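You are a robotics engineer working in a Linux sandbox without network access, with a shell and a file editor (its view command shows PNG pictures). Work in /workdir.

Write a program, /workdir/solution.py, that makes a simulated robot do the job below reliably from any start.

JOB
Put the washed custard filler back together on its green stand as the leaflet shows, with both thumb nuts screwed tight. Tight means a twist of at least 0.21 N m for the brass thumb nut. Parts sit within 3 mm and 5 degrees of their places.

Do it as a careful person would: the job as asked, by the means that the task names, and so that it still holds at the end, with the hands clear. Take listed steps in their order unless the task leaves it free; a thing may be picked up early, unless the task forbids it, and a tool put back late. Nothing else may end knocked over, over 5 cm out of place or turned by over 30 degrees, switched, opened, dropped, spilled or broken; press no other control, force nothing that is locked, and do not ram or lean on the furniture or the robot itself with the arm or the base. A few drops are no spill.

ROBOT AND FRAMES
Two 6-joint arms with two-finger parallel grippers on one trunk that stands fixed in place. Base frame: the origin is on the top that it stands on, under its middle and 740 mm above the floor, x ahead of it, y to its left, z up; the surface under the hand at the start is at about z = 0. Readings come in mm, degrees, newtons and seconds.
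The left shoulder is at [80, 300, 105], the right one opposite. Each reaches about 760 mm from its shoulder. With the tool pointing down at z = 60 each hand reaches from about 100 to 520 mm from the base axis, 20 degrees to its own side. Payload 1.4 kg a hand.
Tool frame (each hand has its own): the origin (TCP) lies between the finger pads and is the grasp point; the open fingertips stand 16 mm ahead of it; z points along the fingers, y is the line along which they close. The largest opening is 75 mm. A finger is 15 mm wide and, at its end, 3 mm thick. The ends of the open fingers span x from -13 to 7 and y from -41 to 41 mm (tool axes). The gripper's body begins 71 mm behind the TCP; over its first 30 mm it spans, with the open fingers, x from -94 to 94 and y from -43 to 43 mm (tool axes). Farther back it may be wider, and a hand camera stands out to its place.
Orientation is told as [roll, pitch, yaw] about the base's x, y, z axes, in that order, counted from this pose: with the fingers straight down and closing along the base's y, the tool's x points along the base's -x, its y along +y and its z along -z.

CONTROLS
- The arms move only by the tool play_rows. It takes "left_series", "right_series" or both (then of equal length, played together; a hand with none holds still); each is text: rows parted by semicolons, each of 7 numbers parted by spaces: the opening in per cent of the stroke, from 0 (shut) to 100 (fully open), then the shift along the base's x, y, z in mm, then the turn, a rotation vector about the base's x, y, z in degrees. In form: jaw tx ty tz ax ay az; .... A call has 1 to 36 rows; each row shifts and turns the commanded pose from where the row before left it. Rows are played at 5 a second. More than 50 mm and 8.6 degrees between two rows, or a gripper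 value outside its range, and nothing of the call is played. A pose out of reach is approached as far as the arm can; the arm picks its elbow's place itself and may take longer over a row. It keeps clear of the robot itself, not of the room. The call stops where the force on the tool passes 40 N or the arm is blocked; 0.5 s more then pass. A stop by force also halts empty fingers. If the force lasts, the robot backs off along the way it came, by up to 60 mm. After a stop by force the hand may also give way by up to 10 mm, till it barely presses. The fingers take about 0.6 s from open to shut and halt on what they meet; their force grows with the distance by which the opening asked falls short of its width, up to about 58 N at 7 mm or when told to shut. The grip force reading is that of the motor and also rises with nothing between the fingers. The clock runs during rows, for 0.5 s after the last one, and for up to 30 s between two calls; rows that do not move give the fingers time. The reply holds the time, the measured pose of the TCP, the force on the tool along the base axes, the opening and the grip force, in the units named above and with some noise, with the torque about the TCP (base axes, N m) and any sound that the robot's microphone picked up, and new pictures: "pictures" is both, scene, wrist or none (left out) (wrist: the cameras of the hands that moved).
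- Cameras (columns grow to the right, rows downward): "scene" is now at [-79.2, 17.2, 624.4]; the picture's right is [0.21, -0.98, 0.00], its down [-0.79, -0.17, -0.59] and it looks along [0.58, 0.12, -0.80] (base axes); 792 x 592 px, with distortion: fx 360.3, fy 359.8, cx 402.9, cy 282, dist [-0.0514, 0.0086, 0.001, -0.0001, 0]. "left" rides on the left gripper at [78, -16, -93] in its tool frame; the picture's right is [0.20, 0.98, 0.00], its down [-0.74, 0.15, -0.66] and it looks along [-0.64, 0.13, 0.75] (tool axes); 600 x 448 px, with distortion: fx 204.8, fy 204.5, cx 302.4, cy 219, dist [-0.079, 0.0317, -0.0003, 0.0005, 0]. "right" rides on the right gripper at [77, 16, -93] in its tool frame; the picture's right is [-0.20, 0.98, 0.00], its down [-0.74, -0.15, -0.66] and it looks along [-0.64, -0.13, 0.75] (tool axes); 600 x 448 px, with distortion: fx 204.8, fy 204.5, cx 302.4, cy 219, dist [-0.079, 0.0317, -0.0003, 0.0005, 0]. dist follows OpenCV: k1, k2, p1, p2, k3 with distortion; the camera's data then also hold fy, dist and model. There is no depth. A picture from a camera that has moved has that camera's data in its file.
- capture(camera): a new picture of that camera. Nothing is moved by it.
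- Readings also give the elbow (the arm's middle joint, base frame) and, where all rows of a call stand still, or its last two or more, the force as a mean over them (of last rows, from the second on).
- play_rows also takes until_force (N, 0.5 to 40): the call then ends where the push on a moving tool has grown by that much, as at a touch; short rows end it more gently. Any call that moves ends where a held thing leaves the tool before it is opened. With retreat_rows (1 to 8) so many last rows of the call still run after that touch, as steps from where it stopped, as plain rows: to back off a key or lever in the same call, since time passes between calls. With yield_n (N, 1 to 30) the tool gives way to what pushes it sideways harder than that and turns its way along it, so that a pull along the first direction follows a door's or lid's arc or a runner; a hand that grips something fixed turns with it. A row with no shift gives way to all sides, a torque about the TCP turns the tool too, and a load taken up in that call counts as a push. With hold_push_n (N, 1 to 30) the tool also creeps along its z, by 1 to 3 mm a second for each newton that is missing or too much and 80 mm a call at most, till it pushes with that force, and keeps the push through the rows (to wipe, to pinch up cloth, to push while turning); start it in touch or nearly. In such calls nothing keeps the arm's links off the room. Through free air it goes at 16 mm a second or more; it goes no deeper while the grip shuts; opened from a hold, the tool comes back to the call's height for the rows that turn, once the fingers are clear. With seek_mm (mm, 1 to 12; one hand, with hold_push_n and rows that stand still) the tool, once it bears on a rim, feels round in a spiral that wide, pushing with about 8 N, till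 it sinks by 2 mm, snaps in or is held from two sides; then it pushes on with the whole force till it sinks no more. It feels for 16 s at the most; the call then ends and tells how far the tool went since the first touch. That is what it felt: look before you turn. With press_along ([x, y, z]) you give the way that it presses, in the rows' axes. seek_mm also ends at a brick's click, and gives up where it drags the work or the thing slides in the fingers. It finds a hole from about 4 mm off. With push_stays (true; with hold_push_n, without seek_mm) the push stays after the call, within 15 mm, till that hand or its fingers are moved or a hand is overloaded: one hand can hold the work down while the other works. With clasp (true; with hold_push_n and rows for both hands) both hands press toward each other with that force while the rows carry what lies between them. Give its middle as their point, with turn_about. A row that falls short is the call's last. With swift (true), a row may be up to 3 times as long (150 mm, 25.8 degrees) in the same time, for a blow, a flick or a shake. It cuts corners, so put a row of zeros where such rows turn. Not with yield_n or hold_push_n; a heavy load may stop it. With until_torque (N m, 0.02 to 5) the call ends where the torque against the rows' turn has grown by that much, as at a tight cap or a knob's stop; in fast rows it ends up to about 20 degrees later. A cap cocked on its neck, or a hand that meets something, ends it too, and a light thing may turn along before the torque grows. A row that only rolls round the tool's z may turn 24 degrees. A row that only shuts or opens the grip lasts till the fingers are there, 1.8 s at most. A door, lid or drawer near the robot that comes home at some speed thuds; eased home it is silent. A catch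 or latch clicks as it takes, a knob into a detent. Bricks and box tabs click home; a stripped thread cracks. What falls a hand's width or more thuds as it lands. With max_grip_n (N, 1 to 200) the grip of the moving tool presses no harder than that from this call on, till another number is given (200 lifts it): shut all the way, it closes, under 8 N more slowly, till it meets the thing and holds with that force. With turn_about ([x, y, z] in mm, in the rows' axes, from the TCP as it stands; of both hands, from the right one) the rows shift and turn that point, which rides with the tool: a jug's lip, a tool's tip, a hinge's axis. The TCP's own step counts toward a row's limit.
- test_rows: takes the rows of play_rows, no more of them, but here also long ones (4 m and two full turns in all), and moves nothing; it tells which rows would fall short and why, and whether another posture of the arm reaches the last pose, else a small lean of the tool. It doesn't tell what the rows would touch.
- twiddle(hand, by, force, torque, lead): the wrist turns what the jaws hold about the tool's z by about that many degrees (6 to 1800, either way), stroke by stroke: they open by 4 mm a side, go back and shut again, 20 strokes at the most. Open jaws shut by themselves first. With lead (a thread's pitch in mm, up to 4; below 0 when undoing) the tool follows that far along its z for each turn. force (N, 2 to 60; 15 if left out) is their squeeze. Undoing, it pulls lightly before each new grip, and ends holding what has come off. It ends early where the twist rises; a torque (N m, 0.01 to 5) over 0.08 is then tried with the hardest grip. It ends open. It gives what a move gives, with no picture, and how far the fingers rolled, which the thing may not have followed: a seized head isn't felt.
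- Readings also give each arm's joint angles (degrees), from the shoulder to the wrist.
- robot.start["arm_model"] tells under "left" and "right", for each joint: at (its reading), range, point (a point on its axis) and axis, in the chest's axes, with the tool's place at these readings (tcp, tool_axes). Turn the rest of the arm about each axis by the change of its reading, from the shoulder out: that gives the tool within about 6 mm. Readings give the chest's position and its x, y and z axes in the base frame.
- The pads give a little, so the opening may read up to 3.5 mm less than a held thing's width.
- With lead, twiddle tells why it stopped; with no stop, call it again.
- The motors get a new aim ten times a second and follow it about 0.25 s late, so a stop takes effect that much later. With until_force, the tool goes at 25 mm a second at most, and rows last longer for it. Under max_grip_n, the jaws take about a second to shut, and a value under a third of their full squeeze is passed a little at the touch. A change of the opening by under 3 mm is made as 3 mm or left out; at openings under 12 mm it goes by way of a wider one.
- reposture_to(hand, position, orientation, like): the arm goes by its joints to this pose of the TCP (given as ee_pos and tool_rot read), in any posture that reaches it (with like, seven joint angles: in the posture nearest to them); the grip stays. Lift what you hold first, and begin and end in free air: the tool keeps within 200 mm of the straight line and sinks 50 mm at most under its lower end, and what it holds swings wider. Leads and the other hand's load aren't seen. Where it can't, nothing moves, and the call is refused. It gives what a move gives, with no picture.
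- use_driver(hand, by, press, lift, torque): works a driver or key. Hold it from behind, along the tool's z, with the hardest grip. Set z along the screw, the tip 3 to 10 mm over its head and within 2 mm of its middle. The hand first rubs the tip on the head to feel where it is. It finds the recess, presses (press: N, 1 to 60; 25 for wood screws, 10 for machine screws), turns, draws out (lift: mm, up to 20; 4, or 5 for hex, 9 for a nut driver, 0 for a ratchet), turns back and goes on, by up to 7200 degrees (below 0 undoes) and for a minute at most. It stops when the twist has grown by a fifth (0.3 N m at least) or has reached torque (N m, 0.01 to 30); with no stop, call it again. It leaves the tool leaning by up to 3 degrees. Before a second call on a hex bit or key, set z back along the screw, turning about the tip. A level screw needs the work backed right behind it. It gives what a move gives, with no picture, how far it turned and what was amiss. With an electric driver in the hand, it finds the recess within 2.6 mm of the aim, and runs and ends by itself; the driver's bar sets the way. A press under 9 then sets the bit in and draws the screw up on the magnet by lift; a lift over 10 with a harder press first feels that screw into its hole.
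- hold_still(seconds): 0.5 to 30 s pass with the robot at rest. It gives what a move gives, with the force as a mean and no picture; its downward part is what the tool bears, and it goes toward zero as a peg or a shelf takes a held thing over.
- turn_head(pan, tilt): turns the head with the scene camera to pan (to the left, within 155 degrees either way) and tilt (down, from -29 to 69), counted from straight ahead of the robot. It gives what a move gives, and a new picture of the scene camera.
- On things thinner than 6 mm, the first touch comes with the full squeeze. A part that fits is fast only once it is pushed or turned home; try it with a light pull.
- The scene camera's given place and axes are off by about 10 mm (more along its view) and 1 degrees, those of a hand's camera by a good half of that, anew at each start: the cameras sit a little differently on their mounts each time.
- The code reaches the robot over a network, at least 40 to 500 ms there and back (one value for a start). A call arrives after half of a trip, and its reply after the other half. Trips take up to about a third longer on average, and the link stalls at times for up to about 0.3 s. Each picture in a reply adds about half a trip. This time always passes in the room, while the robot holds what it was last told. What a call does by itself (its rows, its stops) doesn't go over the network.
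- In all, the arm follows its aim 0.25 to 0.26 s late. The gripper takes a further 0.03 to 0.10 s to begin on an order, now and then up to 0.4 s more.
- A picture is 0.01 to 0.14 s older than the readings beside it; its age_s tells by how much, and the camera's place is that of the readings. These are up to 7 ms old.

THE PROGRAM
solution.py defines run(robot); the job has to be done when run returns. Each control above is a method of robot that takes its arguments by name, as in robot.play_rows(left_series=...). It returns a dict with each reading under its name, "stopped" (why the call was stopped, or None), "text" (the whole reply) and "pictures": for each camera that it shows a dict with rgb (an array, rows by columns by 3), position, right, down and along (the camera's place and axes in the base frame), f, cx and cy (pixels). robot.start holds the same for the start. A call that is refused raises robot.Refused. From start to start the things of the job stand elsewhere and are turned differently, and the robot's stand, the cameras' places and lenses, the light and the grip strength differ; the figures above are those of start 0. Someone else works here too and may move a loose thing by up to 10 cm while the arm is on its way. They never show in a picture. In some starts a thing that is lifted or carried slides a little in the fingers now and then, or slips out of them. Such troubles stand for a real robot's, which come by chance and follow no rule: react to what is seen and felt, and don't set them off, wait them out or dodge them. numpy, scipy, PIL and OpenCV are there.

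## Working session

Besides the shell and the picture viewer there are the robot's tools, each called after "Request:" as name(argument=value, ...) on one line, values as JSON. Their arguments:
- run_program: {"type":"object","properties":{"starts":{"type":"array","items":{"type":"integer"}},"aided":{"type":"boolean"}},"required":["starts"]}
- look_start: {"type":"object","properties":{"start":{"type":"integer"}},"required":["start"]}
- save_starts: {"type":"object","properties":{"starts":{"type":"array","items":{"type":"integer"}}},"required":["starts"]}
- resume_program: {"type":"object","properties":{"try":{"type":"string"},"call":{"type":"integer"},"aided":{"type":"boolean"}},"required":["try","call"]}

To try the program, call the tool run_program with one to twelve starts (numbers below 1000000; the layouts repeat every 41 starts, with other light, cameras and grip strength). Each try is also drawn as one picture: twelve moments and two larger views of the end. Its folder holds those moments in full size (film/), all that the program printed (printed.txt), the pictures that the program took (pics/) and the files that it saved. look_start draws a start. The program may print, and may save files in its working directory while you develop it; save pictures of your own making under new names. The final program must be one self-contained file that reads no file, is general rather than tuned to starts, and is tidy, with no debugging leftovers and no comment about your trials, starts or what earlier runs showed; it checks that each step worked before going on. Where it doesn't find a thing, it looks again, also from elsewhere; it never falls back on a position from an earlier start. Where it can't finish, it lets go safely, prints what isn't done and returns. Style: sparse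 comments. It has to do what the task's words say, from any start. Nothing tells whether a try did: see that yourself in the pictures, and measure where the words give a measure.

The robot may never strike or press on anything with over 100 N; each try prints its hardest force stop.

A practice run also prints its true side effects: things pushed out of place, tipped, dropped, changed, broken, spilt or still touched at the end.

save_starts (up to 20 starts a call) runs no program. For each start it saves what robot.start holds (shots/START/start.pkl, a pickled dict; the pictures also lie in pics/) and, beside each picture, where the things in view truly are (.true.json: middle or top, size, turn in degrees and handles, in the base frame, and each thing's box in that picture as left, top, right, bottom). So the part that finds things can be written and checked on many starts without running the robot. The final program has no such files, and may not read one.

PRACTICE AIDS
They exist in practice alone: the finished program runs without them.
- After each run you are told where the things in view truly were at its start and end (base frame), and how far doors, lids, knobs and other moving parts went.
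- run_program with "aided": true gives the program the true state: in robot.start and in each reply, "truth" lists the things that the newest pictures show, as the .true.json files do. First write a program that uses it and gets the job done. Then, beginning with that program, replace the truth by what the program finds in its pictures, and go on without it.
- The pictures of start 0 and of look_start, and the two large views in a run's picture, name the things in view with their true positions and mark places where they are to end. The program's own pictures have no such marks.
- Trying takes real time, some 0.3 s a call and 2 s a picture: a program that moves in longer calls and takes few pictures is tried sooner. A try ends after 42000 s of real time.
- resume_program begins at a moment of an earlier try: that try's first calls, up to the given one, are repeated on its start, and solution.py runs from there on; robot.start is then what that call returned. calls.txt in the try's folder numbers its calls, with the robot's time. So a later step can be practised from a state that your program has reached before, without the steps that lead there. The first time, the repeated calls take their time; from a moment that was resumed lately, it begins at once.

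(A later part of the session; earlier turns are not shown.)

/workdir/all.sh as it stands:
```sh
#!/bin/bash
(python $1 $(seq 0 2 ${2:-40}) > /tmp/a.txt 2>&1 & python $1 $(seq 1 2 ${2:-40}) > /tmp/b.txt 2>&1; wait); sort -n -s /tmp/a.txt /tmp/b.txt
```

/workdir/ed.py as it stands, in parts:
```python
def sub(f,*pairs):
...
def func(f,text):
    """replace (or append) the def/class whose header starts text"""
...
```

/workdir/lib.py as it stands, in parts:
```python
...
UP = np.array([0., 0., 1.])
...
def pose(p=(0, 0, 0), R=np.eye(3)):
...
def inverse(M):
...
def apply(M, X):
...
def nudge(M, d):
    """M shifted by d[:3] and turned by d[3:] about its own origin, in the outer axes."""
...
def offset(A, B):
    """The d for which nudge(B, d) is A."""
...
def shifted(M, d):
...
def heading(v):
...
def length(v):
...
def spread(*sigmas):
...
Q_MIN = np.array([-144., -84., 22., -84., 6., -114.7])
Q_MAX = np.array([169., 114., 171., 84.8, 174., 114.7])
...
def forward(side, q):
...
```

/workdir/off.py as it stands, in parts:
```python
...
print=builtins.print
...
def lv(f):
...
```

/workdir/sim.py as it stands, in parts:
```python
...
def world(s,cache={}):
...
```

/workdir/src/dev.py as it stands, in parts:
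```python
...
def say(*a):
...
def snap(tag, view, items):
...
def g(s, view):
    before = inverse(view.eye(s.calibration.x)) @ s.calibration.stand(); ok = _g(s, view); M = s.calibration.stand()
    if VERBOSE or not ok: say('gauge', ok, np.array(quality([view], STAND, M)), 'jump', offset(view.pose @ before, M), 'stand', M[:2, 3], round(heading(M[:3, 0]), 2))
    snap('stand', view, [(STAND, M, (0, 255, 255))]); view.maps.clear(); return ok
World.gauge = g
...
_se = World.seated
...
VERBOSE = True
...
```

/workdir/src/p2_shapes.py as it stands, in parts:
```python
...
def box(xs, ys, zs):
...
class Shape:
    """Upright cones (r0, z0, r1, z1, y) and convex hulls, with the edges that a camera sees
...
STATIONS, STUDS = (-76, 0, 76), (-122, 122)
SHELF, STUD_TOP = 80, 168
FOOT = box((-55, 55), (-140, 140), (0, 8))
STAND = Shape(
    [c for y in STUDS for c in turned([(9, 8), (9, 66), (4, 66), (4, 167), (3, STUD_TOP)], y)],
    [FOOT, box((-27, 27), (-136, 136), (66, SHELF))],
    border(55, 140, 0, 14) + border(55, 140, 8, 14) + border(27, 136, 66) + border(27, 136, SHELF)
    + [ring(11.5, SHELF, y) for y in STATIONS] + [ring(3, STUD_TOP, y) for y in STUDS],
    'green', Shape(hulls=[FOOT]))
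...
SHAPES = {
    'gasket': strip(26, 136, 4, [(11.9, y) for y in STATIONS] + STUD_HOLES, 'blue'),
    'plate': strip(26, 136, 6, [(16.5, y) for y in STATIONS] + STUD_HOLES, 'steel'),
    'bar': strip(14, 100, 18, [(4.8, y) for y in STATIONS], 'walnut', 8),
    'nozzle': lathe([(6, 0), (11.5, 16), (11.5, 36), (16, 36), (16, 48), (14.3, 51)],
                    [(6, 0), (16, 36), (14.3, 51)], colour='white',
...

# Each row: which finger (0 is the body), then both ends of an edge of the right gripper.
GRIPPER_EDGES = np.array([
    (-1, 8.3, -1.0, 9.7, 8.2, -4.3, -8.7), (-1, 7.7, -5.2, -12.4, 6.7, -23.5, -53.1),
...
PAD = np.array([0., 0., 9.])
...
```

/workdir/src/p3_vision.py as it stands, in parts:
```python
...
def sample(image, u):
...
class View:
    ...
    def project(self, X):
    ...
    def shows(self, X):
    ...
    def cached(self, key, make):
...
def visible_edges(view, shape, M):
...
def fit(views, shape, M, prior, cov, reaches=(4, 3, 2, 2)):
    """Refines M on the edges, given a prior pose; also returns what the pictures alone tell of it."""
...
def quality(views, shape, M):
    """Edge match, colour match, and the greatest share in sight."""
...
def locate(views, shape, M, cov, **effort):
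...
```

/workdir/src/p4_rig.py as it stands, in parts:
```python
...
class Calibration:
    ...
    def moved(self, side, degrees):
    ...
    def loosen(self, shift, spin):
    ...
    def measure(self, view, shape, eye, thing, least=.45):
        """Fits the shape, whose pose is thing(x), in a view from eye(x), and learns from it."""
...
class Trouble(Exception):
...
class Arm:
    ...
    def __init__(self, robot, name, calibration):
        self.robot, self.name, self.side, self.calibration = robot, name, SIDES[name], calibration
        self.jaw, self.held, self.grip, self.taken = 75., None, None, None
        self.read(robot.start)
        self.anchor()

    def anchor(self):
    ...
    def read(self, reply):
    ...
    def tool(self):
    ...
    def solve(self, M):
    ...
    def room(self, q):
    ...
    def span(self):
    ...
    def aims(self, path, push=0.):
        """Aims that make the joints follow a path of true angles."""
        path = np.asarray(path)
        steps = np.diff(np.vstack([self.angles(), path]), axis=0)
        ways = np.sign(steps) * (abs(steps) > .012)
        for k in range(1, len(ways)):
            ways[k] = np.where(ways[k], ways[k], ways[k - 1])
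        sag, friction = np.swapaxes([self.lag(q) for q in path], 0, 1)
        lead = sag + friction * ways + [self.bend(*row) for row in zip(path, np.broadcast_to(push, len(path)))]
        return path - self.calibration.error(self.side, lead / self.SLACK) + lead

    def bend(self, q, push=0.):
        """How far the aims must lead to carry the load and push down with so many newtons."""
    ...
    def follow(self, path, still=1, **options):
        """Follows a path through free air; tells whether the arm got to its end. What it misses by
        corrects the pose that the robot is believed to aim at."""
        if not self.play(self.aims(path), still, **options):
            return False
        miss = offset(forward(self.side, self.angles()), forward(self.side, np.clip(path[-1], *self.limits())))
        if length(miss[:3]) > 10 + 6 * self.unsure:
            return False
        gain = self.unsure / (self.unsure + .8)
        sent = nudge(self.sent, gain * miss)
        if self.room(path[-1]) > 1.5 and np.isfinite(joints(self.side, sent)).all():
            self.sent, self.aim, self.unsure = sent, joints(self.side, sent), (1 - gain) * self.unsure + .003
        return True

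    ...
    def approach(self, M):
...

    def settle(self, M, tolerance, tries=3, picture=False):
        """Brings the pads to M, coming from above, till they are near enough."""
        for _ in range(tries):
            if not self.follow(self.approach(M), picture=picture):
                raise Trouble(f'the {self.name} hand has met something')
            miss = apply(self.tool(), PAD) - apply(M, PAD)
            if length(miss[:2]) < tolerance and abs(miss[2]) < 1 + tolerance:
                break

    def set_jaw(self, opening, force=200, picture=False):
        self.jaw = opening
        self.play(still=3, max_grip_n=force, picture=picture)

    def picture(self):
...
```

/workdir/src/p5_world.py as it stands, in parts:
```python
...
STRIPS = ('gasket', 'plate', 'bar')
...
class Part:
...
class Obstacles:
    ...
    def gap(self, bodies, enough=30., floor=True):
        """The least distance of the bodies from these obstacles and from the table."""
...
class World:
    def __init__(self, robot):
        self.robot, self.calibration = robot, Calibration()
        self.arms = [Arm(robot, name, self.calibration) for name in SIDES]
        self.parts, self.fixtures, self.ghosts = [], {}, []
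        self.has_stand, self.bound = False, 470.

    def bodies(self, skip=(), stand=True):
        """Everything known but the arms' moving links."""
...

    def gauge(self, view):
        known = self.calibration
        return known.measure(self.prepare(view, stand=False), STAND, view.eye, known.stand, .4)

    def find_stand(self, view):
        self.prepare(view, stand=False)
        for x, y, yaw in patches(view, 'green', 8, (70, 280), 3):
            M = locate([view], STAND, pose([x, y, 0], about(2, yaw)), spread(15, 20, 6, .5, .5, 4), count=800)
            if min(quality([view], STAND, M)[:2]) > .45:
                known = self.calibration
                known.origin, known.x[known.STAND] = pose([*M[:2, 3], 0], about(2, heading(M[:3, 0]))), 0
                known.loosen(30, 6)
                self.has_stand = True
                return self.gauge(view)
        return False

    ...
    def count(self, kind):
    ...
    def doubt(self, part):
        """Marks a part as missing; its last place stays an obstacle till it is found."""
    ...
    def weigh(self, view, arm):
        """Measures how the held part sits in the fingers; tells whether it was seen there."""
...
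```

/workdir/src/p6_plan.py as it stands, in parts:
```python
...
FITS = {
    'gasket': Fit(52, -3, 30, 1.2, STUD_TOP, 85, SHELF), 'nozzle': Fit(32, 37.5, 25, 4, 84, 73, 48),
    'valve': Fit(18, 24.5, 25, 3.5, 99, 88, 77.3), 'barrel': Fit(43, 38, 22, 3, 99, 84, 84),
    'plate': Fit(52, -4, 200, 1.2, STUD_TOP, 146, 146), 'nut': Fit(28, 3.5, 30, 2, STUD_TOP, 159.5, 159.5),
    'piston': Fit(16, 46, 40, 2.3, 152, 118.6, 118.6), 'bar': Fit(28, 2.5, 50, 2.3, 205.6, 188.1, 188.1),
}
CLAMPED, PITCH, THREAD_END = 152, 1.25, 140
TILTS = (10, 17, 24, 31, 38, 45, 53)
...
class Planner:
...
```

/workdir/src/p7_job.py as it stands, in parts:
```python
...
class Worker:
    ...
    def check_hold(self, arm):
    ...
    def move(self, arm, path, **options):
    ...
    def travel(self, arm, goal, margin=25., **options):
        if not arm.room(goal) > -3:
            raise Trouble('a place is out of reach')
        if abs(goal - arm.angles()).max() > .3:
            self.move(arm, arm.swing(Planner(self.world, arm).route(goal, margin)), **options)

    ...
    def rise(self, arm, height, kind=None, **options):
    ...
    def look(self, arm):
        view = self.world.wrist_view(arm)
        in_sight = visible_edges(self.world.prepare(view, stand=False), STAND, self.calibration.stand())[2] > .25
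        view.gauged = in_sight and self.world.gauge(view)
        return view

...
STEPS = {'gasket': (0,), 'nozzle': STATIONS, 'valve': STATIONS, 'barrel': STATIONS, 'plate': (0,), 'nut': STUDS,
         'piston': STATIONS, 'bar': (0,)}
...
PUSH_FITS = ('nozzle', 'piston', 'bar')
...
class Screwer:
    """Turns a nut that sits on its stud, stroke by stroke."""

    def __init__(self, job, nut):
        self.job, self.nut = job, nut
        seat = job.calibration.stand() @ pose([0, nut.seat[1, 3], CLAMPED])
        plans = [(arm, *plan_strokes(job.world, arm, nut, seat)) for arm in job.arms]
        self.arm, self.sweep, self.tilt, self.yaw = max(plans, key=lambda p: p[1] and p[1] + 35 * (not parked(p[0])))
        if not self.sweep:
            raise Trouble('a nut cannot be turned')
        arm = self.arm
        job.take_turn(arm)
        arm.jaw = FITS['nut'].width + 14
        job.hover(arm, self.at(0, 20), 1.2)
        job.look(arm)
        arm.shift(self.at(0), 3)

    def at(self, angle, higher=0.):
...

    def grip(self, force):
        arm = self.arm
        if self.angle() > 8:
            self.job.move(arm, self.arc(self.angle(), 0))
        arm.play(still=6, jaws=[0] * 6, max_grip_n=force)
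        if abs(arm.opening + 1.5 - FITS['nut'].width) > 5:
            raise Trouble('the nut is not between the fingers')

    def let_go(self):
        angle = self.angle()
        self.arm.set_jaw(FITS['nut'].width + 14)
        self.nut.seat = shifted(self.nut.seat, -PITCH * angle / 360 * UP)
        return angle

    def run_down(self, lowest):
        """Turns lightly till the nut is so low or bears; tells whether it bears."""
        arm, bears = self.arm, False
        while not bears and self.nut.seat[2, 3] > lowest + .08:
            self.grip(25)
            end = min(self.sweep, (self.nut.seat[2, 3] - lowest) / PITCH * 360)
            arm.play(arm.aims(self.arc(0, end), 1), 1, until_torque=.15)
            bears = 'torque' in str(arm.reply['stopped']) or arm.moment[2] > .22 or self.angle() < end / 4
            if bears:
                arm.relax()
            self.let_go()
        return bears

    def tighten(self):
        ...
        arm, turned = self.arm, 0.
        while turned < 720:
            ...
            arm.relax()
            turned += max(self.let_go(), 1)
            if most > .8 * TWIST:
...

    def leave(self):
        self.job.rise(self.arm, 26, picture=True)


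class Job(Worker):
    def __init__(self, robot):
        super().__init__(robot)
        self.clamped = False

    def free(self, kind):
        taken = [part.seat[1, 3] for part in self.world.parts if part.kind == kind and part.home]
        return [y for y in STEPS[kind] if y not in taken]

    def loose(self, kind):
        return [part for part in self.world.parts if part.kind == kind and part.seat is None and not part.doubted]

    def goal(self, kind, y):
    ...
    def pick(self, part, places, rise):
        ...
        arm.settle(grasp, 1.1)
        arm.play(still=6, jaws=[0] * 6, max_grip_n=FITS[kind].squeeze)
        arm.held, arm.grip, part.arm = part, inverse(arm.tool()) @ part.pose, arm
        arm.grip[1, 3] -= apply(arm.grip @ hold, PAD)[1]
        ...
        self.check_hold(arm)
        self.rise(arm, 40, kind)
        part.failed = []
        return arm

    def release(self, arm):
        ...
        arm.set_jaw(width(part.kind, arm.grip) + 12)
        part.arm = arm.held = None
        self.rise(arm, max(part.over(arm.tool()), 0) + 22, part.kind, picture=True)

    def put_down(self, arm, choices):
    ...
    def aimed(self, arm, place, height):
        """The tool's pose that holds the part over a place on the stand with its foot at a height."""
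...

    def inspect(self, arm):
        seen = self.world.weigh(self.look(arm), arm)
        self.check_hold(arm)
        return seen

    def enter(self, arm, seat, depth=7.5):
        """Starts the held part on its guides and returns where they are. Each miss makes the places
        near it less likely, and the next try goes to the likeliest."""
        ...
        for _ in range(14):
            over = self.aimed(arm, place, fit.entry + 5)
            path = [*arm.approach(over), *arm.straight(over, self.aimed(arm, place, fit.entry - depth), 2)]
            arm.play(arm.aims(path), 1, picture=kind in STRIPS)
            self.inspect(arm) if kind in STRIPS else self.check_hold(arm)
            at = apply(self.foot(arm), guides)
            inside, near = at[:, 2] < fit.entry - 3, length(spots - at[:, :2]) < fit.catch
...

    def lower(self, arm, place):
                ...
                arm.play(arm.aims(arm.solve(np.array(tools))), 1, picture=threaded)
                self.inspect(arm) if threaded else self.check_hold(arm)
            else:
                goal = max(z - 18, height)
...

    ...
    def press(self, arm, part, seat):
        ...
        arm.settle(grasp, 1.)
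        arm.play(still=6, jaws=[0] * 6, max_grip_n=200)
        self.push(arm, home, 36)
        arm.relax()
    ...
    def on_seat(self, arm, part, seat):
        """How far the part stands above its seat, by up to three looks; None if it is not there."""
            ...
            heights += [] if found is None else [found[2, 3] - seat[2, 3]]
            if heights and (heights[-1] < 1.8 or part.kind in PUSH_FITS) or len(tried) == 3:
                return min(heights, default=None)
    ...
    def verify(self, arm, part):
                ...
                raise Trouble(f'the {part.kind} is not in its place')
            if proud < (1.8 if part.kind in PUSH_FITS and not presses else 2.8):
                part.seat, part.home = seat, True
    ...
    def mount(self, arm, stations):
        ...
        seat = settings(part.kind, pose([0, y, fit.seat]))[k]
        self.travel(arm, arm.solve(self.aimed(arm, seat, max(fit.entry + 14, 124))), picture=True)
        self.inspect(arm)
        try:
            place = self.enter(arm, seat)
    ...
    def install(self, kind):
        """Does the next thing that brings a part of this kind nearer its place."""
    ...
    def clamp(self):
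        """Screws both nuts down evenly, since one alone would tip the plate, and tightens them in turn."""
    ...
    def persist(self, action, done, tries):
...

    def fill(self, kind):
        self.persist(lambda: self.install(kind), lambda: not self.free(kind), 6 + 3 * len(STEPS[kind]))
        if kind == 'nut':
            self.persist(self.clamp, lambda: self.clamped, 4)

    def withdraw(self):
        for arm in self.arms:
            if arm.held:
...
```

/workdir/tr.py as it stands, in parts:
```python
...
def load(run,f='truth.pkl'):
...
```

```bash
cd /workdir && cat > /tmp/s1.py <<'EOF'
from off import *
import off
k=int(sys.argv[1]);out=[]
class W(World):
    def __init__(s,v): s.parts=[];s.v=v;s.calibration=s
    def stand(s): return s.v.d['S']
    def prepare(s,v,*a): return v
for f in sorted(glob.glob('/workdir/runs/%s/v/*seat*.pkl'%sys.argv[2]))[k::2]:
    v=lv(f);kind=f.split('_')[-1][:-4];seat=v.d['seat'];p=Part(kind,pose());S=v.d['S']
    r=off._se(W(v),v,p,seat,FITS[kind].entry+3-seat[2,3]);c=apply(S@seat,p.shape.centre)
    T=[t for t in v.d['truth'] if t['name'].endswith(kind) and length((t['centre']-c)[:2])<15];tp=T[0]['centre'][2]-c[2] if T else None
    M=S@(seat if r is None else r);B=v.bodies;q=np.array(quality([v],p.shape,M));v.bodies=[b for b in B if b[0] is not STAND]+[(p.shape,M)]
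    out.append((f[14:],kind,None if r is None else r[2,3]-seat[2,3],tp,q,np.array(quality([v],STAND,S))))
pickle.dump(out,open('/tmp/s%d.pkl'%k,'wb'))
EOF
cat > seat_s.py <<'EOF'
import pickle,numpy as np
np.set_printoptions(precision=2,suppress=True,linewidth=200)
R=sorted(sum((pickle.load(open('/tmp/s%d.pkl'%k,'rb')) for k in (0,1)),[]),key=lambda r:r[0])
for kind in sorted({r[1] for r in R}):
    A=[r for r in R if r[1]==kind];G=[r for r in A if r[2] is not None and r[3] is not None and abs(r[2]-r[3])<1.8]
    if G: print(kind,len(A),'good',len(G),'err',np.percentile([r[2]-r[3] for r in G],[0,50,100]),'q min',np.min([r[4] for r in G],0),'med',np.median([r[4] for r in G],0),'stand',np.min([r[5] for r in G],0),np.median([r[5] for r in G],0))
    for r in A:
        if not any(r is g for g in G): print('   ',r[0],r[2] and round(r[2],1),r[3] and round(r[3],1),r[4])
EOF
cp /tmp/s1.py seat.py; for k in 0 1; do python seat.py $k '0[45][06]_start*' & done; wait; python seat_s.py
```

```text
Traceback (most recent call last):
  File "/workdir/seat.py", line 9, in <module>
    v=lv(f);kind=f.split('_')[-1][:-4];seat=v.d['seat'];p=Part(kind,pose());S=v.d['S']
                                            ~~~^^^^^^^^
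KeyError: 'seat'
Traceback (most recent call last):
  File "/workdir/seat.py", line 9, in <module>
    v=lv(f);kind=f.split('_')[-1][:-4];seat=v.d['seat'];p=Part(kind,pose());S=v.d['S']
                                            ~~~^^^^^^^^
KeyError: 'seat'
Traceback (most recent call last):
  File "/workdir/seat_s.py", line 3, in <module>
    R=sorted(sum((pickle.load(open('/tmp/s%d.pkl'%k,'rb')) for k in (0,1)),[]),key=lambda r:r[0])
             ~~~^^^^^^^^^^^^^^^^^^^^^^^^^^^^^^^^^^^^^^^^^^^^^^^^^^^^^^^^^^^^^^
  File "/workdir/seat_s.py", line 3, in <genexpr>
    R=sorted(sum((pickle.load(open('/tmp/s%d.pkl'%k,'rb')) for k in (0,1)),[]),key=lambda r:r[0])
                              ~~~~^^^^^^^^^^^^^^^^^^^^^^^
FileNotFoundError: [Errno 2] No such file or directory: '/tmp/s0.pkl'
```

```bash
cd /workdir && for k in 0 1; do python seat.py $k '050_start*' & done; wait; python seat_s.py; cat > /tmp/c.py <<'EOF'
from off import *
for f in sorted(glob.glob('/workdir/runs/050*/v/*plate.pkl')):
    v=lv(f)
    if 'held' in f and int(f.split('/')[-1][:3])%5: continue
    M=v.d['M'];P=apply(M,box((-22,22),(-105,-45,-38,-30,30,38,45,105),[6]));P=P[v.shows(P)]
    if len(P): t=sample(v.cached('tones',v.tones),v.project(P[None]))[0];print(f[18:],np.median(t,0),t.std(0))
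EOF
./py /tmp/c.py; python mont.py /tmp/a.png 3 0.55 runs/050_start16/o/*seat* 2>/dev/null; ls runs/050_start16/o/*seat* | tail -3
```

```text
barrel 16 good 14 err [-0.84 -0.18  0.4 ] q min [0.6  0.67 0.87] med [0.73 0.74 0.87] stand [0.63 0.79 0.19] [0.78 0.86 0.53]
    050_start3/v/066_seat_barrel.pkl 2.3 0.0 [0.7 0.8 1. ]
    050_start4/v/059_seat_barrel.pkl 15.2 -0.0 [0.43 0.64 1.  ]
gasket 8 good 8 err [0.01 0.47 1.41] q min [0.91 0.84 0.49] med [0.93 0.86 0.73] stand [0.52 0.76 0.22] [0.8  0.87 0.25]
nozzle 32 good 30 err [-1.51  0.18  1.73] q min [0.69 0.21 0.73] med [0.85 0.48 0.88] stand [0.62 0.74 0.19] [0.82 0.85 0.59]
    050_start17/v/026_seat_nozzle.pkl 3.4 0.5 [0.91 0.46 0.89]
    050_start17/v/033_seat_nozzle.pkl None 20.5 [0.1  0.01 0.73]
plate 6 good 3 err [-0.11  0.12  1.48] q min [0.67 0.22 0.69] med [0.8  0.27 0.69] stand [0.62 0.7  0.11] [0.67 0.8  0.11]
    050_start16/v/105_seat_plate.pkl None -0.0 [0.41 0.06 0.8 ]
    050_start16/v/106_seat_plate.pkl None -0.0 [0.18 0.01 0.9 ]
    050_start16/v/107_seat_plate.pkl None -0.0 [0.38 0.03 0.9 ]
valve 15 good 15 err [-1.02  0.57  1.04] q min [0.76 0.64 0.62] med [0.85 0.74 0.84] stand [0.55 0.77 0.22] [0.83 0.86 0.58]
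start12/v/136_plate.pkl [ 0.07 -0.13 -0.53] [0.02 0.03 0.15]
start12/v/138_plate.pkl [ 0.06 -0.13 -0.45] [0.02 0.03 0.19]
start12/v/140_held_plate.pkl [ 0.06 -0.14 -0.44] [0.02 0.02 0.25]
start12/v/145_seat_plate.pkl [ 0.07 -0.14 -0.45] [0.02 0.04 0.2 ]
start16/v/074_plate.pkl [ 0.04 -0.04 -0.64] [0.02 0.01 0.07]
start16/v/075_plate.pkl [ 0.03 -0.02 -0.71] [0.05 0.02 0.09]
start16/v/078_plate.pkl [ 0.01 -0.   -0.59] [0.01 0.01 0.04]
start16/v/079_plate.pkl [ 0.01 -0.   -0.58] [0.01 0.01 0.02]
start16/v/080_held_plate.pkl [ 0.01 -0.01 -0.5 ] [0.01 0.01 0.09]
start16/v/085_held_plate.pkl [ 0.01 -0.   -0.51] [0.01 0.01 0.09]
start16/v/090_held_plate.pkl [ 0.01 -0.01 -0.51] [0.01 0.01 0.09]
start16/v/095_held_plate.pkl [ 0.01 -0.01 -0.5 ] [0.01 0.01 0.09]
start16/v/100_held_plate.pkl [ 0.   -0.   -0.48] [0.01 0.   0.08]
start16/v/105_seat_plate.pkl [ 0.01 -0.   -0.45] [0.01 0.01 0.04]
start16/v/106_seat_plate.pkl [ 0.    0.06 -0.47] [0.03 0.03 0.07]
start16/v/107_seat_plate.pkl [ 0.03  0.03 -0.3 ] [0.02 0.02 0.1 ]
start16/v/131_plate.pkl [ 0.07 -0.03 -0.25] [0.06 0.12 0.47]
start3/v/068_plate.pkl [ 0.04 -0.1  -0.21] [0.03 0.05 0.15]
start3/v/070_plate.pkl [ 0.06 -0.13 -0.3 ] [0.03 0.04 0.17]
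start3/v/075_seat_plate.pkl [ 0.02 -0.02 -0.54] [0.01 0.01 0.08]
start4/v/060_plate.pkl [ 0.02 -0.05 -0.25] [0.03 0.05 0.13]
start4/v/061_plate.pkl [ 0.02 -0.06 -0.14] [0.03 0.07 0.16]
start4/v/065_held_plate.pkl [ 0.   -0.01 -0.56] [0.01 0.01 0.15]
start4/v/070_held_plate.pkl [ 0.   -0.01 -0.56] [0.01 0.01 0.15]
start4/v/075_held_plate.pkl [ 0.   -0.01 -0.56] [0.01 0.01 0.15]
start4/v/080_held_plate.pkl [ 0.   -0.01 -0.56] [0.01 0.01 0.15]
start4/v/085_held_plate.pkl [ 0.   -0.01 -0.56] [0.01 0.01 0.15]
start4/v/090_held_plate.pkl [ 0.   -0.01 -0.55] [0.01 0.01 0.15]
start4/v/095_held_plate.pkl [ 0.   -0.01 -0.55] [0.01 0.01 0.16]
start4/v/100_held_plate.pkl [ 0.   -0.01 -0.55] [0.01 0.01 0.16]
start4/v/105_held_plate.pkl [ 0.   -0.01 -0.56] [0.01 0.01 0.15]
start4/v/110_held_plate.pkl [ 0.   -0.01 -0.55] [0.01 0.01 0.16]
start4/v/115_held_plate.pkl [ 0.   -0.01 -0.55] [0.01 0.01 0.16]
start4/v/120_held_plate.pkl [ 0.   -0.01 -0.55] [0.01 0.01 0.15]
start4/v/125_held_plate.pkl [ 0.   -0.01 -0.56] [0.01 0.01 0.15]
start4/v/130_held_plate.pkl [ 0.   -0.01 -0.55] [0.01 0.01 0.16]
start4/v/135_held_plate.pkl [ 0.   -0.01 -0.55] [0.01 0.01 0.16]
start4/v/140_held_plate.pkl [ 0.   -0.01 -0.55] [0.01 0.01 0.16]
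start4/v/145_held_plate.pkl [ 0.   -0.01 -0.56] [0.01 0.01 0.16]
start4/v/150_held_plate.pkl [ 0.   -0.01 -0.56] [0.01 0.01 0.16]
start4/v/155_held_plate.pkl [ 0.   -0.01 -0.56] [0.01 0.01 0.16]
start4/v/160_held_plate.pkl [ 0.01 -0.01 -0.57] [0.01 0.01 0.16]
start4/v/165_held_plate.pkl [ 0.   -0.01 -0.56] [0.01 0.01 0.16]
start4/v/170_held_plate.pkl [ 0.   -0.01 -0.56] [0.01 0.01 0.16]
start7/v/129_plate.pkl [ 0.04 -0.04 -0.55] [0.02 0.05 0.13]
start7/v/130_plate.pkl [ 0.06 -0.1  -0.57] [0.03 0.07 0.2 ]
start7/v/135_seat_plate.pkl [ 0.02 -0.03 -0.52] [0.04 0.05 0.24]
runs/050_start16/o/105_seat.jpg
runs/050_start16/o/106_seat.jpg
runs/050_start16/o/107_seat.jpg
```

```bash
cd /workdir && cat > /tmp/e1.py <<'EOF'
from ed import *
func('p5_world.py', '''
    def seated(self, view, part, seat, proud):
        """Where the part is in the stand's frame, if it is seen on its seat or up to so far above it."""
        self.prepare(view, [part])
        stand, shape, found = self.calibration.stand(), part.shape, [(0, 0, None)]
        cov = spread(.5, .5, 2, .7, .7, .3)
        for height in np.arange(0, proud + 1, 4.):
            start = stand @ shifted(seat, height * UP)
            for M in fit([view], shape, start, start, cov)[0], locate([view], shape, start, 2 * cov, count=150, rounds=3):
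                edge, colour, _ = quality([view], shape, M)
                M = inverse(stand) @ M
                if edge > .45 and (colour > .1 or part.kind == 'plate') and M[2, 3] > seat[2, 3] - 3:
                    found.append((edge + .6 * colour - abs(M[2, 3] - seat[2, 3]).clip(0, 3) / 100, len(found), M))
        return max(found)[2]
''')
EOF
./py /tmp/e1.py; for k in 0 1; do python seat.py $k '050_start*' & done; wait; python seat_s.py; python mont.py /tmp/a.png 2 0.8 runs/050_start17/o/026_seat.jpg runs/050_start17/o/033_seat.jpg runs/050_start16/o/105_seat.jpg runs/050_start16/o/106_seat.jpg
```

```text
barrel 16 good 16 err [-1.19 -0.18  0.61] q min [0.58 0.67 0.86] med [0.73 0.76 0.87] stand [0.48 0.76 0.19] [0.77 0.86 0.44]
gasket 8 good 8 err [0.28 0.47 0.86] q min [0.91 0.84 0.49] med [0.93 0.85 0.72] stand [0.52 0.76 0.22] [0.8  0.85 0.28]
nozzle 32 good 31 err [-1.29  0.1   1.06] q min [0.7  0.22 0.73] med [0.85 0.47 0.88] stand [0.62 0.74 0.19] [0.82 0.85 0.6 ]
    050_start17/v/033_seat_nozzle.pkl None 20.5 [0.1  0.01 0.73]
plate 6 good 6 err [-0.03  1.17  1.68] q min [0.6  0.02 0.69] med [0.75 0.14 0.78] stand [0.21 0.   0.09] [0.54 0.35 0.11]
valve 15 good 15 err [-1.23  0.49  0.88] q min [0.76 0.65 0.7 ] med [0.85 0.73 0.84] stand [0.55 0.77 0.22] [0.83 0.86 0.58]
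```

View /tmp/a.png

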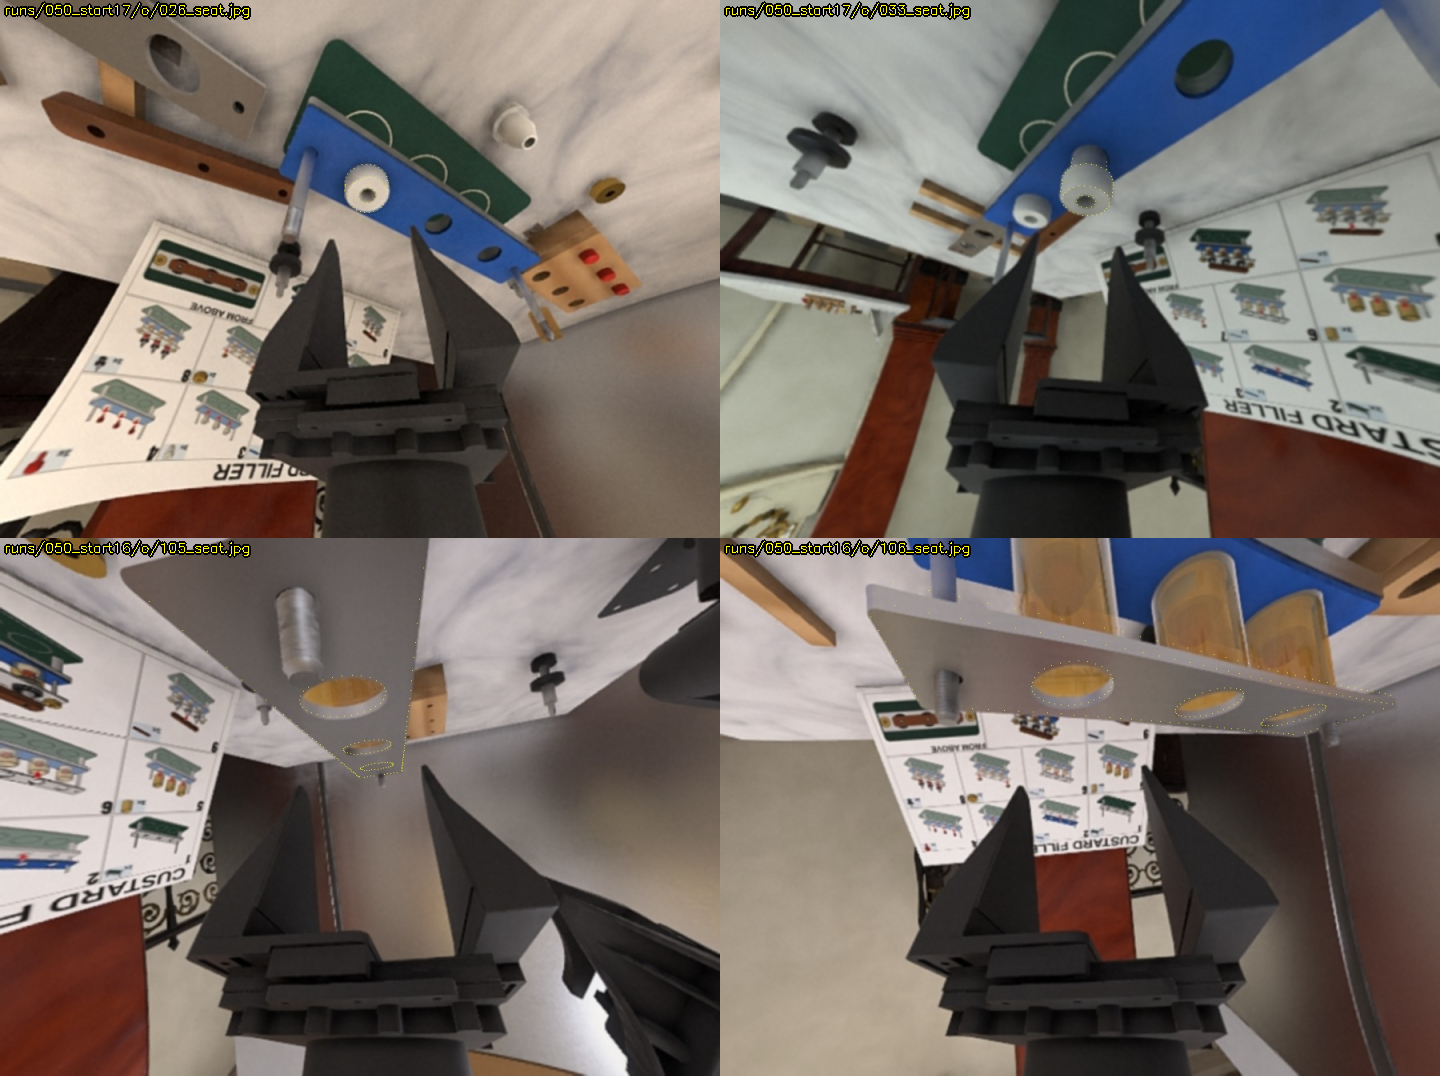

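```bash
cd /workdir && sed -n '600,612p;760,775p' runs/046_start0/calls.txt | cut -c1-150; grep -v gauge runs/046_start0/log.txt | sed -n '/checkpoint plate/,$p' | cut -c1-150
```

```text
600 1595.1 s play_rows
601 1597.8 s play_rows
602 1603.0 s play_rows
603 1604.5 s play_rows
604 1608.3 s play_rows
605 1611.0 s play_rows
606 1616.5 s play_rows
607 1618.0 s play_rows
608 1621.8 s play_rows
609 1624.6 s play_rows
610 1630.1 s play_rows
611 1631.6 s play_rows
612 1635.5 s play_rows
760 2094.3 s play_rows
761 2095.5 s play_rows
762 2096.7 s play_rows
763 2097.8 s play_rows
764 2099.0 s play_rows
765 2100.2 s play_rows
766 2101.3 s play_rows
767 2102.5 s play_rows
768 2103.7 s play_rows
769 2104.8 s play_rows
770 2106.0 s play_rows
771 2107.3 s play_rows
772 2108.4 s play_rows
773 2109.6 s play_rows
774 2110.9 s play_rows
775 2112.5 s play_rows
[503 1296s p131] checkpoint plate
[512 1325s p134] pick ('nut', 'left', [179.0, -79.0, -2.0], '17')
[522 1348s p137] on_seat ('nut', 122.0, -0.6)
[533 1382s p140] pick ('nut', 'right', [149.0, 31.0, -1.0], '17')
[544 1408s p143] on_seat ('nut', -122.0, -0.5)
[639 1726s p145] run_down (np.False_, 'right', np.int64(90), 45, np.float64(152.4))
[720 2032s p148] run_down (True, 'right', np.int64(120), 24, np.float64(151.94))
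[775 2112s p151] tighten 191
[787 2138s p154] tighten 10
[800 2164s p157] tighten 14
[801 2166s p158] checkpoint nut
[810 2192s p160] pick ('piston', 'right', [488.0, -63.0, -0.0], '24')
[819 2214s p162] push True
[822 2220s p163] on_seat ('piston', -76.0, -0.3)
[832 2250s p166] pick ('piston', 'left', [455.0, 246.0, -1.0], '24')
[842 2273s p168] push True
[845 2279s p169] on_seat ('piston', 0.0, -0.6)
[854 2304s p171] pick ('piston', 'left', [461.0, 86.0, -2.0], '24')
[878 2356s p174] push True
[881 2362s p175] on_seat ('piston', 76.0, -1.9)
[881 2362s p175] checkpoint piston
[891 2391s p177] pick ('bar', 'right', [457.0, -271.0, 13.0], '35/-1')
[913 2443s p181] push True
[916 2449s p182] on_seat ('bar', 0.0, 0.1)
[916 2449s p182] checkpoint bar
[917 2454s p182] >> The filler is together and both nuts are tight.
```

```bash
cd /workdir && cat > /tmp/e1.py <<'EOF'
from ed import *
# --- shapes: the plated stand as a gauge
sub('p2_shapes.py', '''FOOT = box((-55, 55), (-140, 140), (0, 8))
''', '''FOOT, BOARD = box((-55, 55), (-140, 140), (0, 8)), box((-27, 27), (-136, 136), (66, SHELF))
''', "    [FOOT, box((-27, 27), (-136, 136), (66, SHELF))],\n", "    [FOOT, BOARD],\n",
"SHELF, STUD_TOP = 80, 168", "SHELF, BARREL_TOP, CLAMPED, STUD_TOP = 80, 146, 152, 168",
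'''
# Each row: which finger''', '''PLATED_STAND = Shape(STAND.cones, [FOOT, BOARD, box((-26, 26), (-136, 136), (BARREL_TOP, CLAMPED))],
                     [STAND.edges, SHAPES['plate'].edges + np.r_[BARREL_TOP * UP, 0, 0, 0]], 'green', STAND.painted)

# Each row: which finger''')
sub('p6_plan.py', "CLAMPED, PITCH, THREAD_END = 152, 1.25, 140", "PITCH, THREAD_END = 1.25, 140",
    "STUD_TOP, 146, 146), 'nut'", "STUD_TOP, BARREL_TOP, BARREL_TOP), 'nut'")
func('p5_world.py', '''
    def gauge(self, view):
        """Learns from the stand, if it is in sight; where it is not as expected, it may have been shifted."""
        known, plates = self.calibration, [part for part in self.parts if part.kind == 'plate' and part.home]
        self.reference = PLATED_STAND if plates else STAND
        share = visible_edges(self.prepare(view, plates, stand=False), self.reference, known.stand())[2]
        for shift, needed, least in (0, .18, .4), (5, .35, .6), (35, .45, .65):
            if share > needed:
                before = known.P.copy()
                known.loosen(shift, shift / 3)
                if known.measure(view, self.reference, view.eye, known.stand, least):
                    return True
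                known.P = before
        return False
''')
sub('p5_world.py', "self.has_stand, self.bound = False, 470.", "self.has_stand, self.reference, self.bound = False, STAND, 470.",
 "if edge > .45 and (colour > .1 or part.kind == 'plate') and M[2, 3] > seat[2, 3] - 3:",
 "like = edge > .55 if shape.colour in ('white', 'steel') else edge > .4 and colour > .2\n                if like and M[2, 3] > seat[2, 3] - 3:")
# --- arm
sub('p4_rig.py', "        self.jaw, self.held, self.grip, self.taken = 75., None, None, None\n",
 "        self.jaw, self.held, self.grip, self.taken = 75., None, None, None\n        self.trim, self.ways = np.zeros((3, 6)), np.zeros(6, int)\n",
 "10 + 6 * self.unsure", "16 + 6 * self.unsure",
 "        ways = np.sign(steps) * (abs(steps) > .012)\n", "        ways = np.sign(steps).astype(int) * (abs(steps) > .012)\n",
 '''        lead = sag + friction * ways + [self.bend(*row) for row in zip(path, np.broadcast_to(push, len(path)))]
''', '''        lead = sag + friction * ways + self.trim[ways, range(6)]
        lead += [self.bend(*row) for row in zip(path, np.broadcast_to(push, len(path)))]
        self.ways = ways[-1]
''')
func('p4_rig.py', '''
    def play(self, aims=(), still=0, jaw=None, picture=False, **options):
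        """Sends joint aims as rows, whose shifts count in tenths of a millimetre; tells whether they all ran.
        A new opening of the jaws is reached first."""
        start, ran, stride = self.q, True, 2 if options.get('swift') else 1
        rows, self.jaw = ([], self.jaw) if jaw is None else ([self.aim] * 2, jaw)
        aims = np.clip([self.aim, *aims], Q_MIN, Q_MAX)
        for before, aim in zip(aims, aims[1:]):
            d = offset(forward(self.side, aim), forward(self.side, before)) / stride
            rows.extend(np.linspace(before, aim, int(max(length(d[:3]) / 44, length(d[3:]) / 7.8)) + 2)[1:])
        rows += [aims[-1]] * still
        while rows and ran:
            series, sent = [], self.sent
            for aim in rows[:36]:
                d = offset(forward(self.side, aim), sent)
                d = np.r_[d[:3].round(1), d[3:].round(2)]
                series.append(' '.join(f'{v:.2f}' for v in (self.jaw / .75, *d)))
                sent = nudge(sent, d)
            rows = rows[36:]
            self.read(self.robot.play_rows(**{self.name + '_series': ';'.join(series)}, **options,
                                           pictures='wrist' if picture and not rows else 'none'))
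            self.aim, self.sent = aim, sent
            ran = not self.reply['stopped'] and not any('out of reach' in key for key in self.reply)
        if not ran:
            self.anchor()
        self.calibration.moved(self.side, abs(self.q - start).max())
        return ran
''')
func('p4_rig.py', '''
    def settle(self, M, tolerance, tries=3, picture=False):
        """Brings the pads to M, coming from above, and trims the aims till they land near enough."""
        for _ in range(tries):
            path = self.approach(M)
            if not self.follow(path, picture=picture):
                raise Trouble(f'the {self.name} hand has met something')
            self.trim[self.ways, range(6)] += .6 * (path[-1] - self.angles()).clip(-1, 1)
            miss = apply(self.tool(), PAD) - apply(M, PAD)
            if length(miss[:2]) < tolerance and abs(miss[2]) < 1 + tolerance:
                break
''')
func('p4_rig.py', '''
    def set_jaw(self, opening, force=200):
        self.play(still=1 if opening else 3, jaw=opening, max_grip_n=force)
''')
# --- job
sub('p7_job.py',
'''        if abs(goal - arm.angles()).max() > .3:
''', '''        arm.trim[:] = 0
        if abs(goal - arm.angles()).max() > .3:
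''',
'''        in_sight = visible_edges(self.world.prepare(view, stand=False), STAND, self.calibration.stand())[2] > .25
        view.gauged = in_sight and self.world.gauge(view)
''', '''        view.gauged = self.world.gauge(view)
''',
"        arm.play(still=6, jaws=[0] * 6, max_grip_n=FITS[kind].squeeze)\n", "        arm.set_jaw(0, FITS[kind].squeeze)\n",
"        arm.play(still=6, jaws=[0] * 6, max_grip_n=200)\n", "        arm.set_jaw(0)\n",
"        self.rise(arm, 40, kind)\n", "        foot = part.origin[2, 3]\n        self.rise(arm, 40 if foot < 60 else max(FITS[kind].entry + 12 - foot, 25), kind)\n",
'''        part.arm = arm.held = None
''', '''        part.arm = arm.held = None
        self.calibration.loosen(.4, .15)
''',
'''            over = self.aimed(arm, place, fit.entry + 5)
''', '''            over = self.aimed(arm, place, fit.entry + 5)
            arm.settle(over, .8 + fit.catch / 3, 2)
''',
'''            self.inspect(arm) if kind in STRIPS else self.check_hold(arm)
''', '''            self.inspect(arm)
''',
'''                self.inspect(arm) if threaded else self.check_hold(arm)
''', '''                self.inspect(arm)
''',
'''        self.travel(arm, arm.solve(self.aimed(arm, seat, max(fit.entry + 14, 124))), picture=True)
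        self.inspect(arm)
''', '''        self.arrive(arm, seat)
''',
"proud < (1.8 if part.kind in PUSH_FITS and not presses else 2.8)", "proud < (2 if part.kind in PUSH_FITS and not presses else 2.8)",
"(heights[-1] < 1.8 or part.kind in PUSH_FITS)", "(heights[-1] < 2 or heights[-1] > 4 and part.kind in PUSH_FITS)",
"    def enter(self, arm, seat, depth=7.5):", '''    def arrive(self, arm, seat):
        """Brings the held part over its seat. A strip would hide the stand, so it stops beside it first."""
        kind, planner = arm.held.kind, Planner(self.world, arm)
        height = max(FITS[kind].entry + 14, 124)
        if kind in STRIPS:
            stops = [arm.solve(self.aimed(arm, shifted(seat, [x, 0, 0]), height)) for x in (-65, 65)]
            stops = [q for q in stops if arm.room(q) > 1 and planner.gap(q, arm.span()) > 15]
            for q in sorted(stops, key=lambda q: length(q - arm.angles())):
                self.travel(arm, q, picture=True)
                self.inspect(arm)
        self.travel(arm, arm.solve(self.aimed(arm, seat, height)), picture=True)
        self.inspect(arm)

    def enter(self, arm, seat, depth=7.5):''')
func('p7_job.py', '''
    def inspect(self, arm):
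        """Checks the held part, and measures it if the last move took a picture."""
        self.check_hold(arm)
        if arm.name in arm.reply.get('pictures', {}):
            self.world.weigh(self.look(arm), arm)
''')
func('p7_job.py', '''
    def arc(self, start, end, step=7):
        t = np.linspace(0, 1, int(abs(end - start) / step) + 2)[1:]
        angles = start + (end - start) * (t + t * t * (3 - 2 * t)) / 2
        return self.arm.solve(np.array([self.at(angle) for angle in angles]))
''')
func('p7_job.py', '''
    def grip(self, force):
        """Opens, turns back and takes the nut anew."""
        arm = self.arm
        if not arm.jaw:
            self.job.move(arm, self.arc(self.angle(), 0, 12), still=2, jaw=self.OPEN, swift=True)
        arm.play(still=1, jaw=0, max_grip_n=force)
        if abs(arm.opening + 1.5 - FITS['nut'].width) > 5:
            self.leave()
            raise Trouble('the nut is not between the fingers')
''')
func('p7_job.py', '''
    def let_go(self):
        pass
''')
sub('p7_job.py', '''    def let_go(self):
        pass
''', '''    def count(self):
        angle = self.angle()
        self.nut.seat = shifted(self.nut.seat, -PITCH * angle / 360 * UP)
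        return angle
''',
'''            arm.play(arm.aims(self.arc(0, end), 1), 1, until_torque=.15)
''', '''            if self.nut.seat[2, 3] > CLAMPED + .8:
                arm.play(arm.aims(self.arc(0, end, 12), 1), 1, swift=True)
            else:
                arm.play(arm.aims(self.arc(0, end, 6), 1), 1, until_torque=.15)
''', "            self.let_go()\n", "            self.count()\n", "max(self.let_go(), 1)", "max(self.count(), 1)",
"        arm.jaw = FITS['nut'].width + 14\n        job.hover", "        arm.jaw = self.OPEN\n        job.hover",
'''stroke by stroke."""
''', '''stroke by stroke."""

    OPEN = FITS['nut'].width + 14
''')
func('p7_job.py', '''
    def leave(self):
        """Lets go and looks at the nut; tells whether it stands as high as its turns say."""
        job, nut = self.job, self.nut
        self.arm.set_jaw(self.OPEN)
        job.calibration.loosen(.4, .15)
        job.rise(self.arm, 26, picture=True)
        seat, counted = pose([0, nut.seat[1, 3], CLAMPED]), nut.seat[2, 3] - CLAMPED
        proud = job.on_seat(self.arm, nut, seat)
        if proud is None:
            job.world.doubt(nut)
            raise Trouble('the nut is not on its stud')
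        if proud > max(counted, 0) + 2.5:
            nut.seat = shifted(seat, min(proud, FITS['nut'].seat - CLAMPED) * UP)
            raise Trouble('the nut has not gone down as far as it was turned')
''')
sub('p7_job.py', "looks at the nut; tells whether it stands as high as its turns say.", "makes sure that the nut stands as low as its turns say.")
func('p7_job.py', '''
    def fill(self, kind):
        def advance():
            return self.install(kind) if self.free(kind) else self.clamp()

        self.persist(advance, lambda: not self.free(kind) and (self.clamped or kind != 'nut'), 8 + 3 * len(STEPS[kind]))
''')
sub('dev.py', "if VERBOSE or not ok: say('gauge', ok, np.array(quality([view], STAND, M)), 'jump', offset(view.pose @ before, M), 'stand', M[:2, 3], round(heading(M[:3, 0]), 2))\n    snap('stand', view, [(STAND, M,",
 "Q = np.array(quality([view], s.reference, M)); jump = offset(view.pose @ before, M)\n    if Q[2] < .18 and not ok: return ok\n    if VERBOSE or not ok or length(jump[:3]) > 2.5 and getattr(s, 'ready', 0) and not view.blurred: say('gauge', ok, Q, 'jump', jump, 'stand', M[:2, 3], round(heading(M[:3, 0]), 2))\n    snap('stand', view, [(s.reference, M,")
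EOF
./py /tmp/e1.py; grep -n "jaws\|set_jaw" src/p*.py src/dev.py
cat >> seat.py <<'EOF'
NEXT=dict(gasket=['nozzle'],nozzle=['valve','barrel'],valve=['barrel'],barrel=['plate','piston'],plate=['nut','piston','bar'])
for f in sorted(glob.glob('/workdir/runs/%s/v/*seat*.pkl'%sys.argv[2]))[k::2]:
    v=lv(f);y=v.d['seat'][1,3];k0=f.split('_')[-1][:-4];v.bodies.append((SHAPES[k0],v.d['M']))
    for kind in NEXT.get(k0,[]):
        seat=pose([0,0 if kind in STRIPS else 122 if kind=='nut' else y,FITS[kind].seat]);r=off._se(W(v),v,Part(kind,pose()),seat,FITS[kind].entry+3-seat[2,3])
        if r is not None: print('FALSE',f,kind,quality([v],SHAPES[kind],v.d['S']@r))
EOF
for k in 0 1; do python seat.py $k '050_start*' & done; wait; python seat_s.py
```

```text
src/p4_rig.py:184:        A new opening of the jaws is reached first."""
src/p4_rig.py:294:    def set_jaw(self, opening, force=200):
src/p7_job.py:236:        self.arm.set_jaw(self.OPEN)
src/p7_job.py:308:        arm.set_jaw(0, FITS[kind].squeeze)
src/p7_job.py:322:        arm.set_jaw(width(part.kind, arm.grip) + 12)
src/p7_job.py:450:        arm.set_jaw(0)
src/p7_job.py:453:        arm.set_jaw(FITS[kind].width + 12)
src/p7_job.py:554:                    arm.set_jaw(min(arm.opening + 14, 75))
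barrel 16 good 16 err [-1.36 -0.12  0.83] q min [0.58 0.67 0.86] med [0.73 0.76 0.87] stand [0.48 0.76 0.19] [0.77 0.86 0.44]
gasket 8 good 8 err [0.1  0.48 0.86] q min [0.91 0.84 0.49] med [0.93 0.85 0.73] stand [0.52 0.76 0.22] [0.8  0.85 0.29]
nozzle 32 good 32 err [-1.29  0.09  1.28] q min [0.7  0.07 0.73] med [0.85 0.47 0.88] stand [0.62 0.74 0.19] [0.82 0.85 0.59]
plate 6 good 6 err [0.06 1.18 1.68] q min [0.61 0.02 0.69] med [0.75 0.14 0.78] stand [0.21 0.   0.09] [0.54 0.35 0.11]
valve 15 good 15 err [-1.24  0.49  0.69] q min [0.76 0.65 0.7 ] med [0.85 0.73 0.84] stand [0.55 0.77 0.22] [0.83 0.86 0.58]
```

```bash
cd /workdir && time ./all.sh t3.py 40
```

```text
0 gas:L65(24/66) pla:R50(28/0) bar:R56(38/0) 5s
1 gas:R53(10/0) noz:relay8L(110) bar:L83(-22) pla:R42(17/-0) bar:R59(28/-0) 6s
2 gas:L81(17/66) NOZZLE! pla:R59(31/-0) bar:R70(45/-0) 16s
3 gas:R79(35/-66) pla:R57(28/-0) bar:L78(45/58) 5s
4 gas:R57(10/0) pla:R52(24/-0) nut:relay0L(-12) bar:R56(35/0) 5s
5 gas:R61(10/0) pla:R59(-24/-0) bar:R85(45/15) 5s
6 gas:L64(10/0) pla:L69(24/-0) bar:L102(35/58) 5s
7 gas:L56(10/0) pla:L55(10/0) bar:R114(45/58) 6s
8 gas:R47(10/0) pla:R37(17/-0) bar:R48(24/0) 4s
9 gas:R56(10/0) pla:R44(17/-0) bar:R60(31/0) 5s
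10 gas:L63(10/-30) pla:L72(24/-0) NUT! bar:relay0R(-0/0) 22s
11 gas:R78(35/-66) NOZZLE! pla:R56(28/-0) bar:R93(38/44) 15s
12 gas:L64(10/0) pla:L70(24/-0) bar:R88(45/58) 5s
13 gas:R57(10/0) BARREL! pla:R43(17/-0) bar:R53(28/0) 15s
14 gas:L80(17/66) pla:R61(31/-0) pis:L107(-22) bar:R67(45/0) 5s
15 gas:R103(24/-66) pla:R68(38/-12) bar:R57(45/-15) 5s
16 gas:L66(10/0) pla:L90(28/-12) bar:R78(45/-58) 5s
17 gas:R57(-17/12) pla:R51(-17/-0) bar:R75(-31/-30) 5s
18 gas:L71(24/66) pla:R60(31/-0) bar:R71(45/-15) 5s
19 gas:R55(10/0) pla:R44(17/-0) bar:R36(36/44f) 4s
20 gas:R80(35/-66) pla:R57(31/0) bar:R62(38/0) 6s
21 gas:R76(35/-66) pla:R53(28/-0) bar:R105(38/-30) 5s
22 gas:L65(10/0) noz:L57(-12) pla:L69(24/-0) BAR! 40s
23 gas:R57(-17/12) pla:R50(-17/-0) BAR! 41s
24 gas:R76(35/-66) NOZZLE! pla:R53(28/-0) bar:R71(35/0) 13s
25 gas:L64(10/0) pla:L73(24/-0) bar:R91(53/-58) 5s
26 gas:R55(10/0) pla:R43(17/-0) bar:R58(31/0) 5s
27 gas:L69(28/-66) NOZZLE! pla:L55(28/-0) bar:R83(45/-58) 11s
28 gas:L52(-0/0) pla:L54(10/0) bar:relay0R(-0/0) 6s
29 gas:R84(38/-66) pla:R61(31/0) bar:R73(38/30) 4s
30 gas:R72(-17/-66) pla:R57(28/-0) bar:L56(38/15) 5s
31 gas:R68(28/-66) pla:R48(24/-0) bar:R55(31/-0) 5s
32 gas:R58(-17/12) pla:R51(-17/-0) bar:R71(-31/30) 5s
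33 gas:R76(35/-66) noz:L58(-12) pla:R54(24/-0) bar:R90(38/-58) 6s
34 gas:L64(10/0) pla:L70(24/-0) bar:R116(45/-44) 5s
35 gas:L82(17/66) pla:L105(38/12) bar:R121(45/-0) 5s
36 gas:L81(17/66) BARREL! pla:R73(38/-12) NUT! bar:R86(45/15) 27s
37 gas:R77(35/-66) pla:R53(31/0) bar:L65(45/-0) 5s
38 gas:L80(17/66) pla:R69(35/-12) bar:R68(45/-15) 4s
39 gas:L56(10/0) pla:L56(10/0) bar:R114(53/15) 4s
40 gas:R84(38/-66) pla:R63(31/0) bar:R78(45/0) 4s
real	3m18.847s
user	5m56.446s
sys	0m1.204s
```

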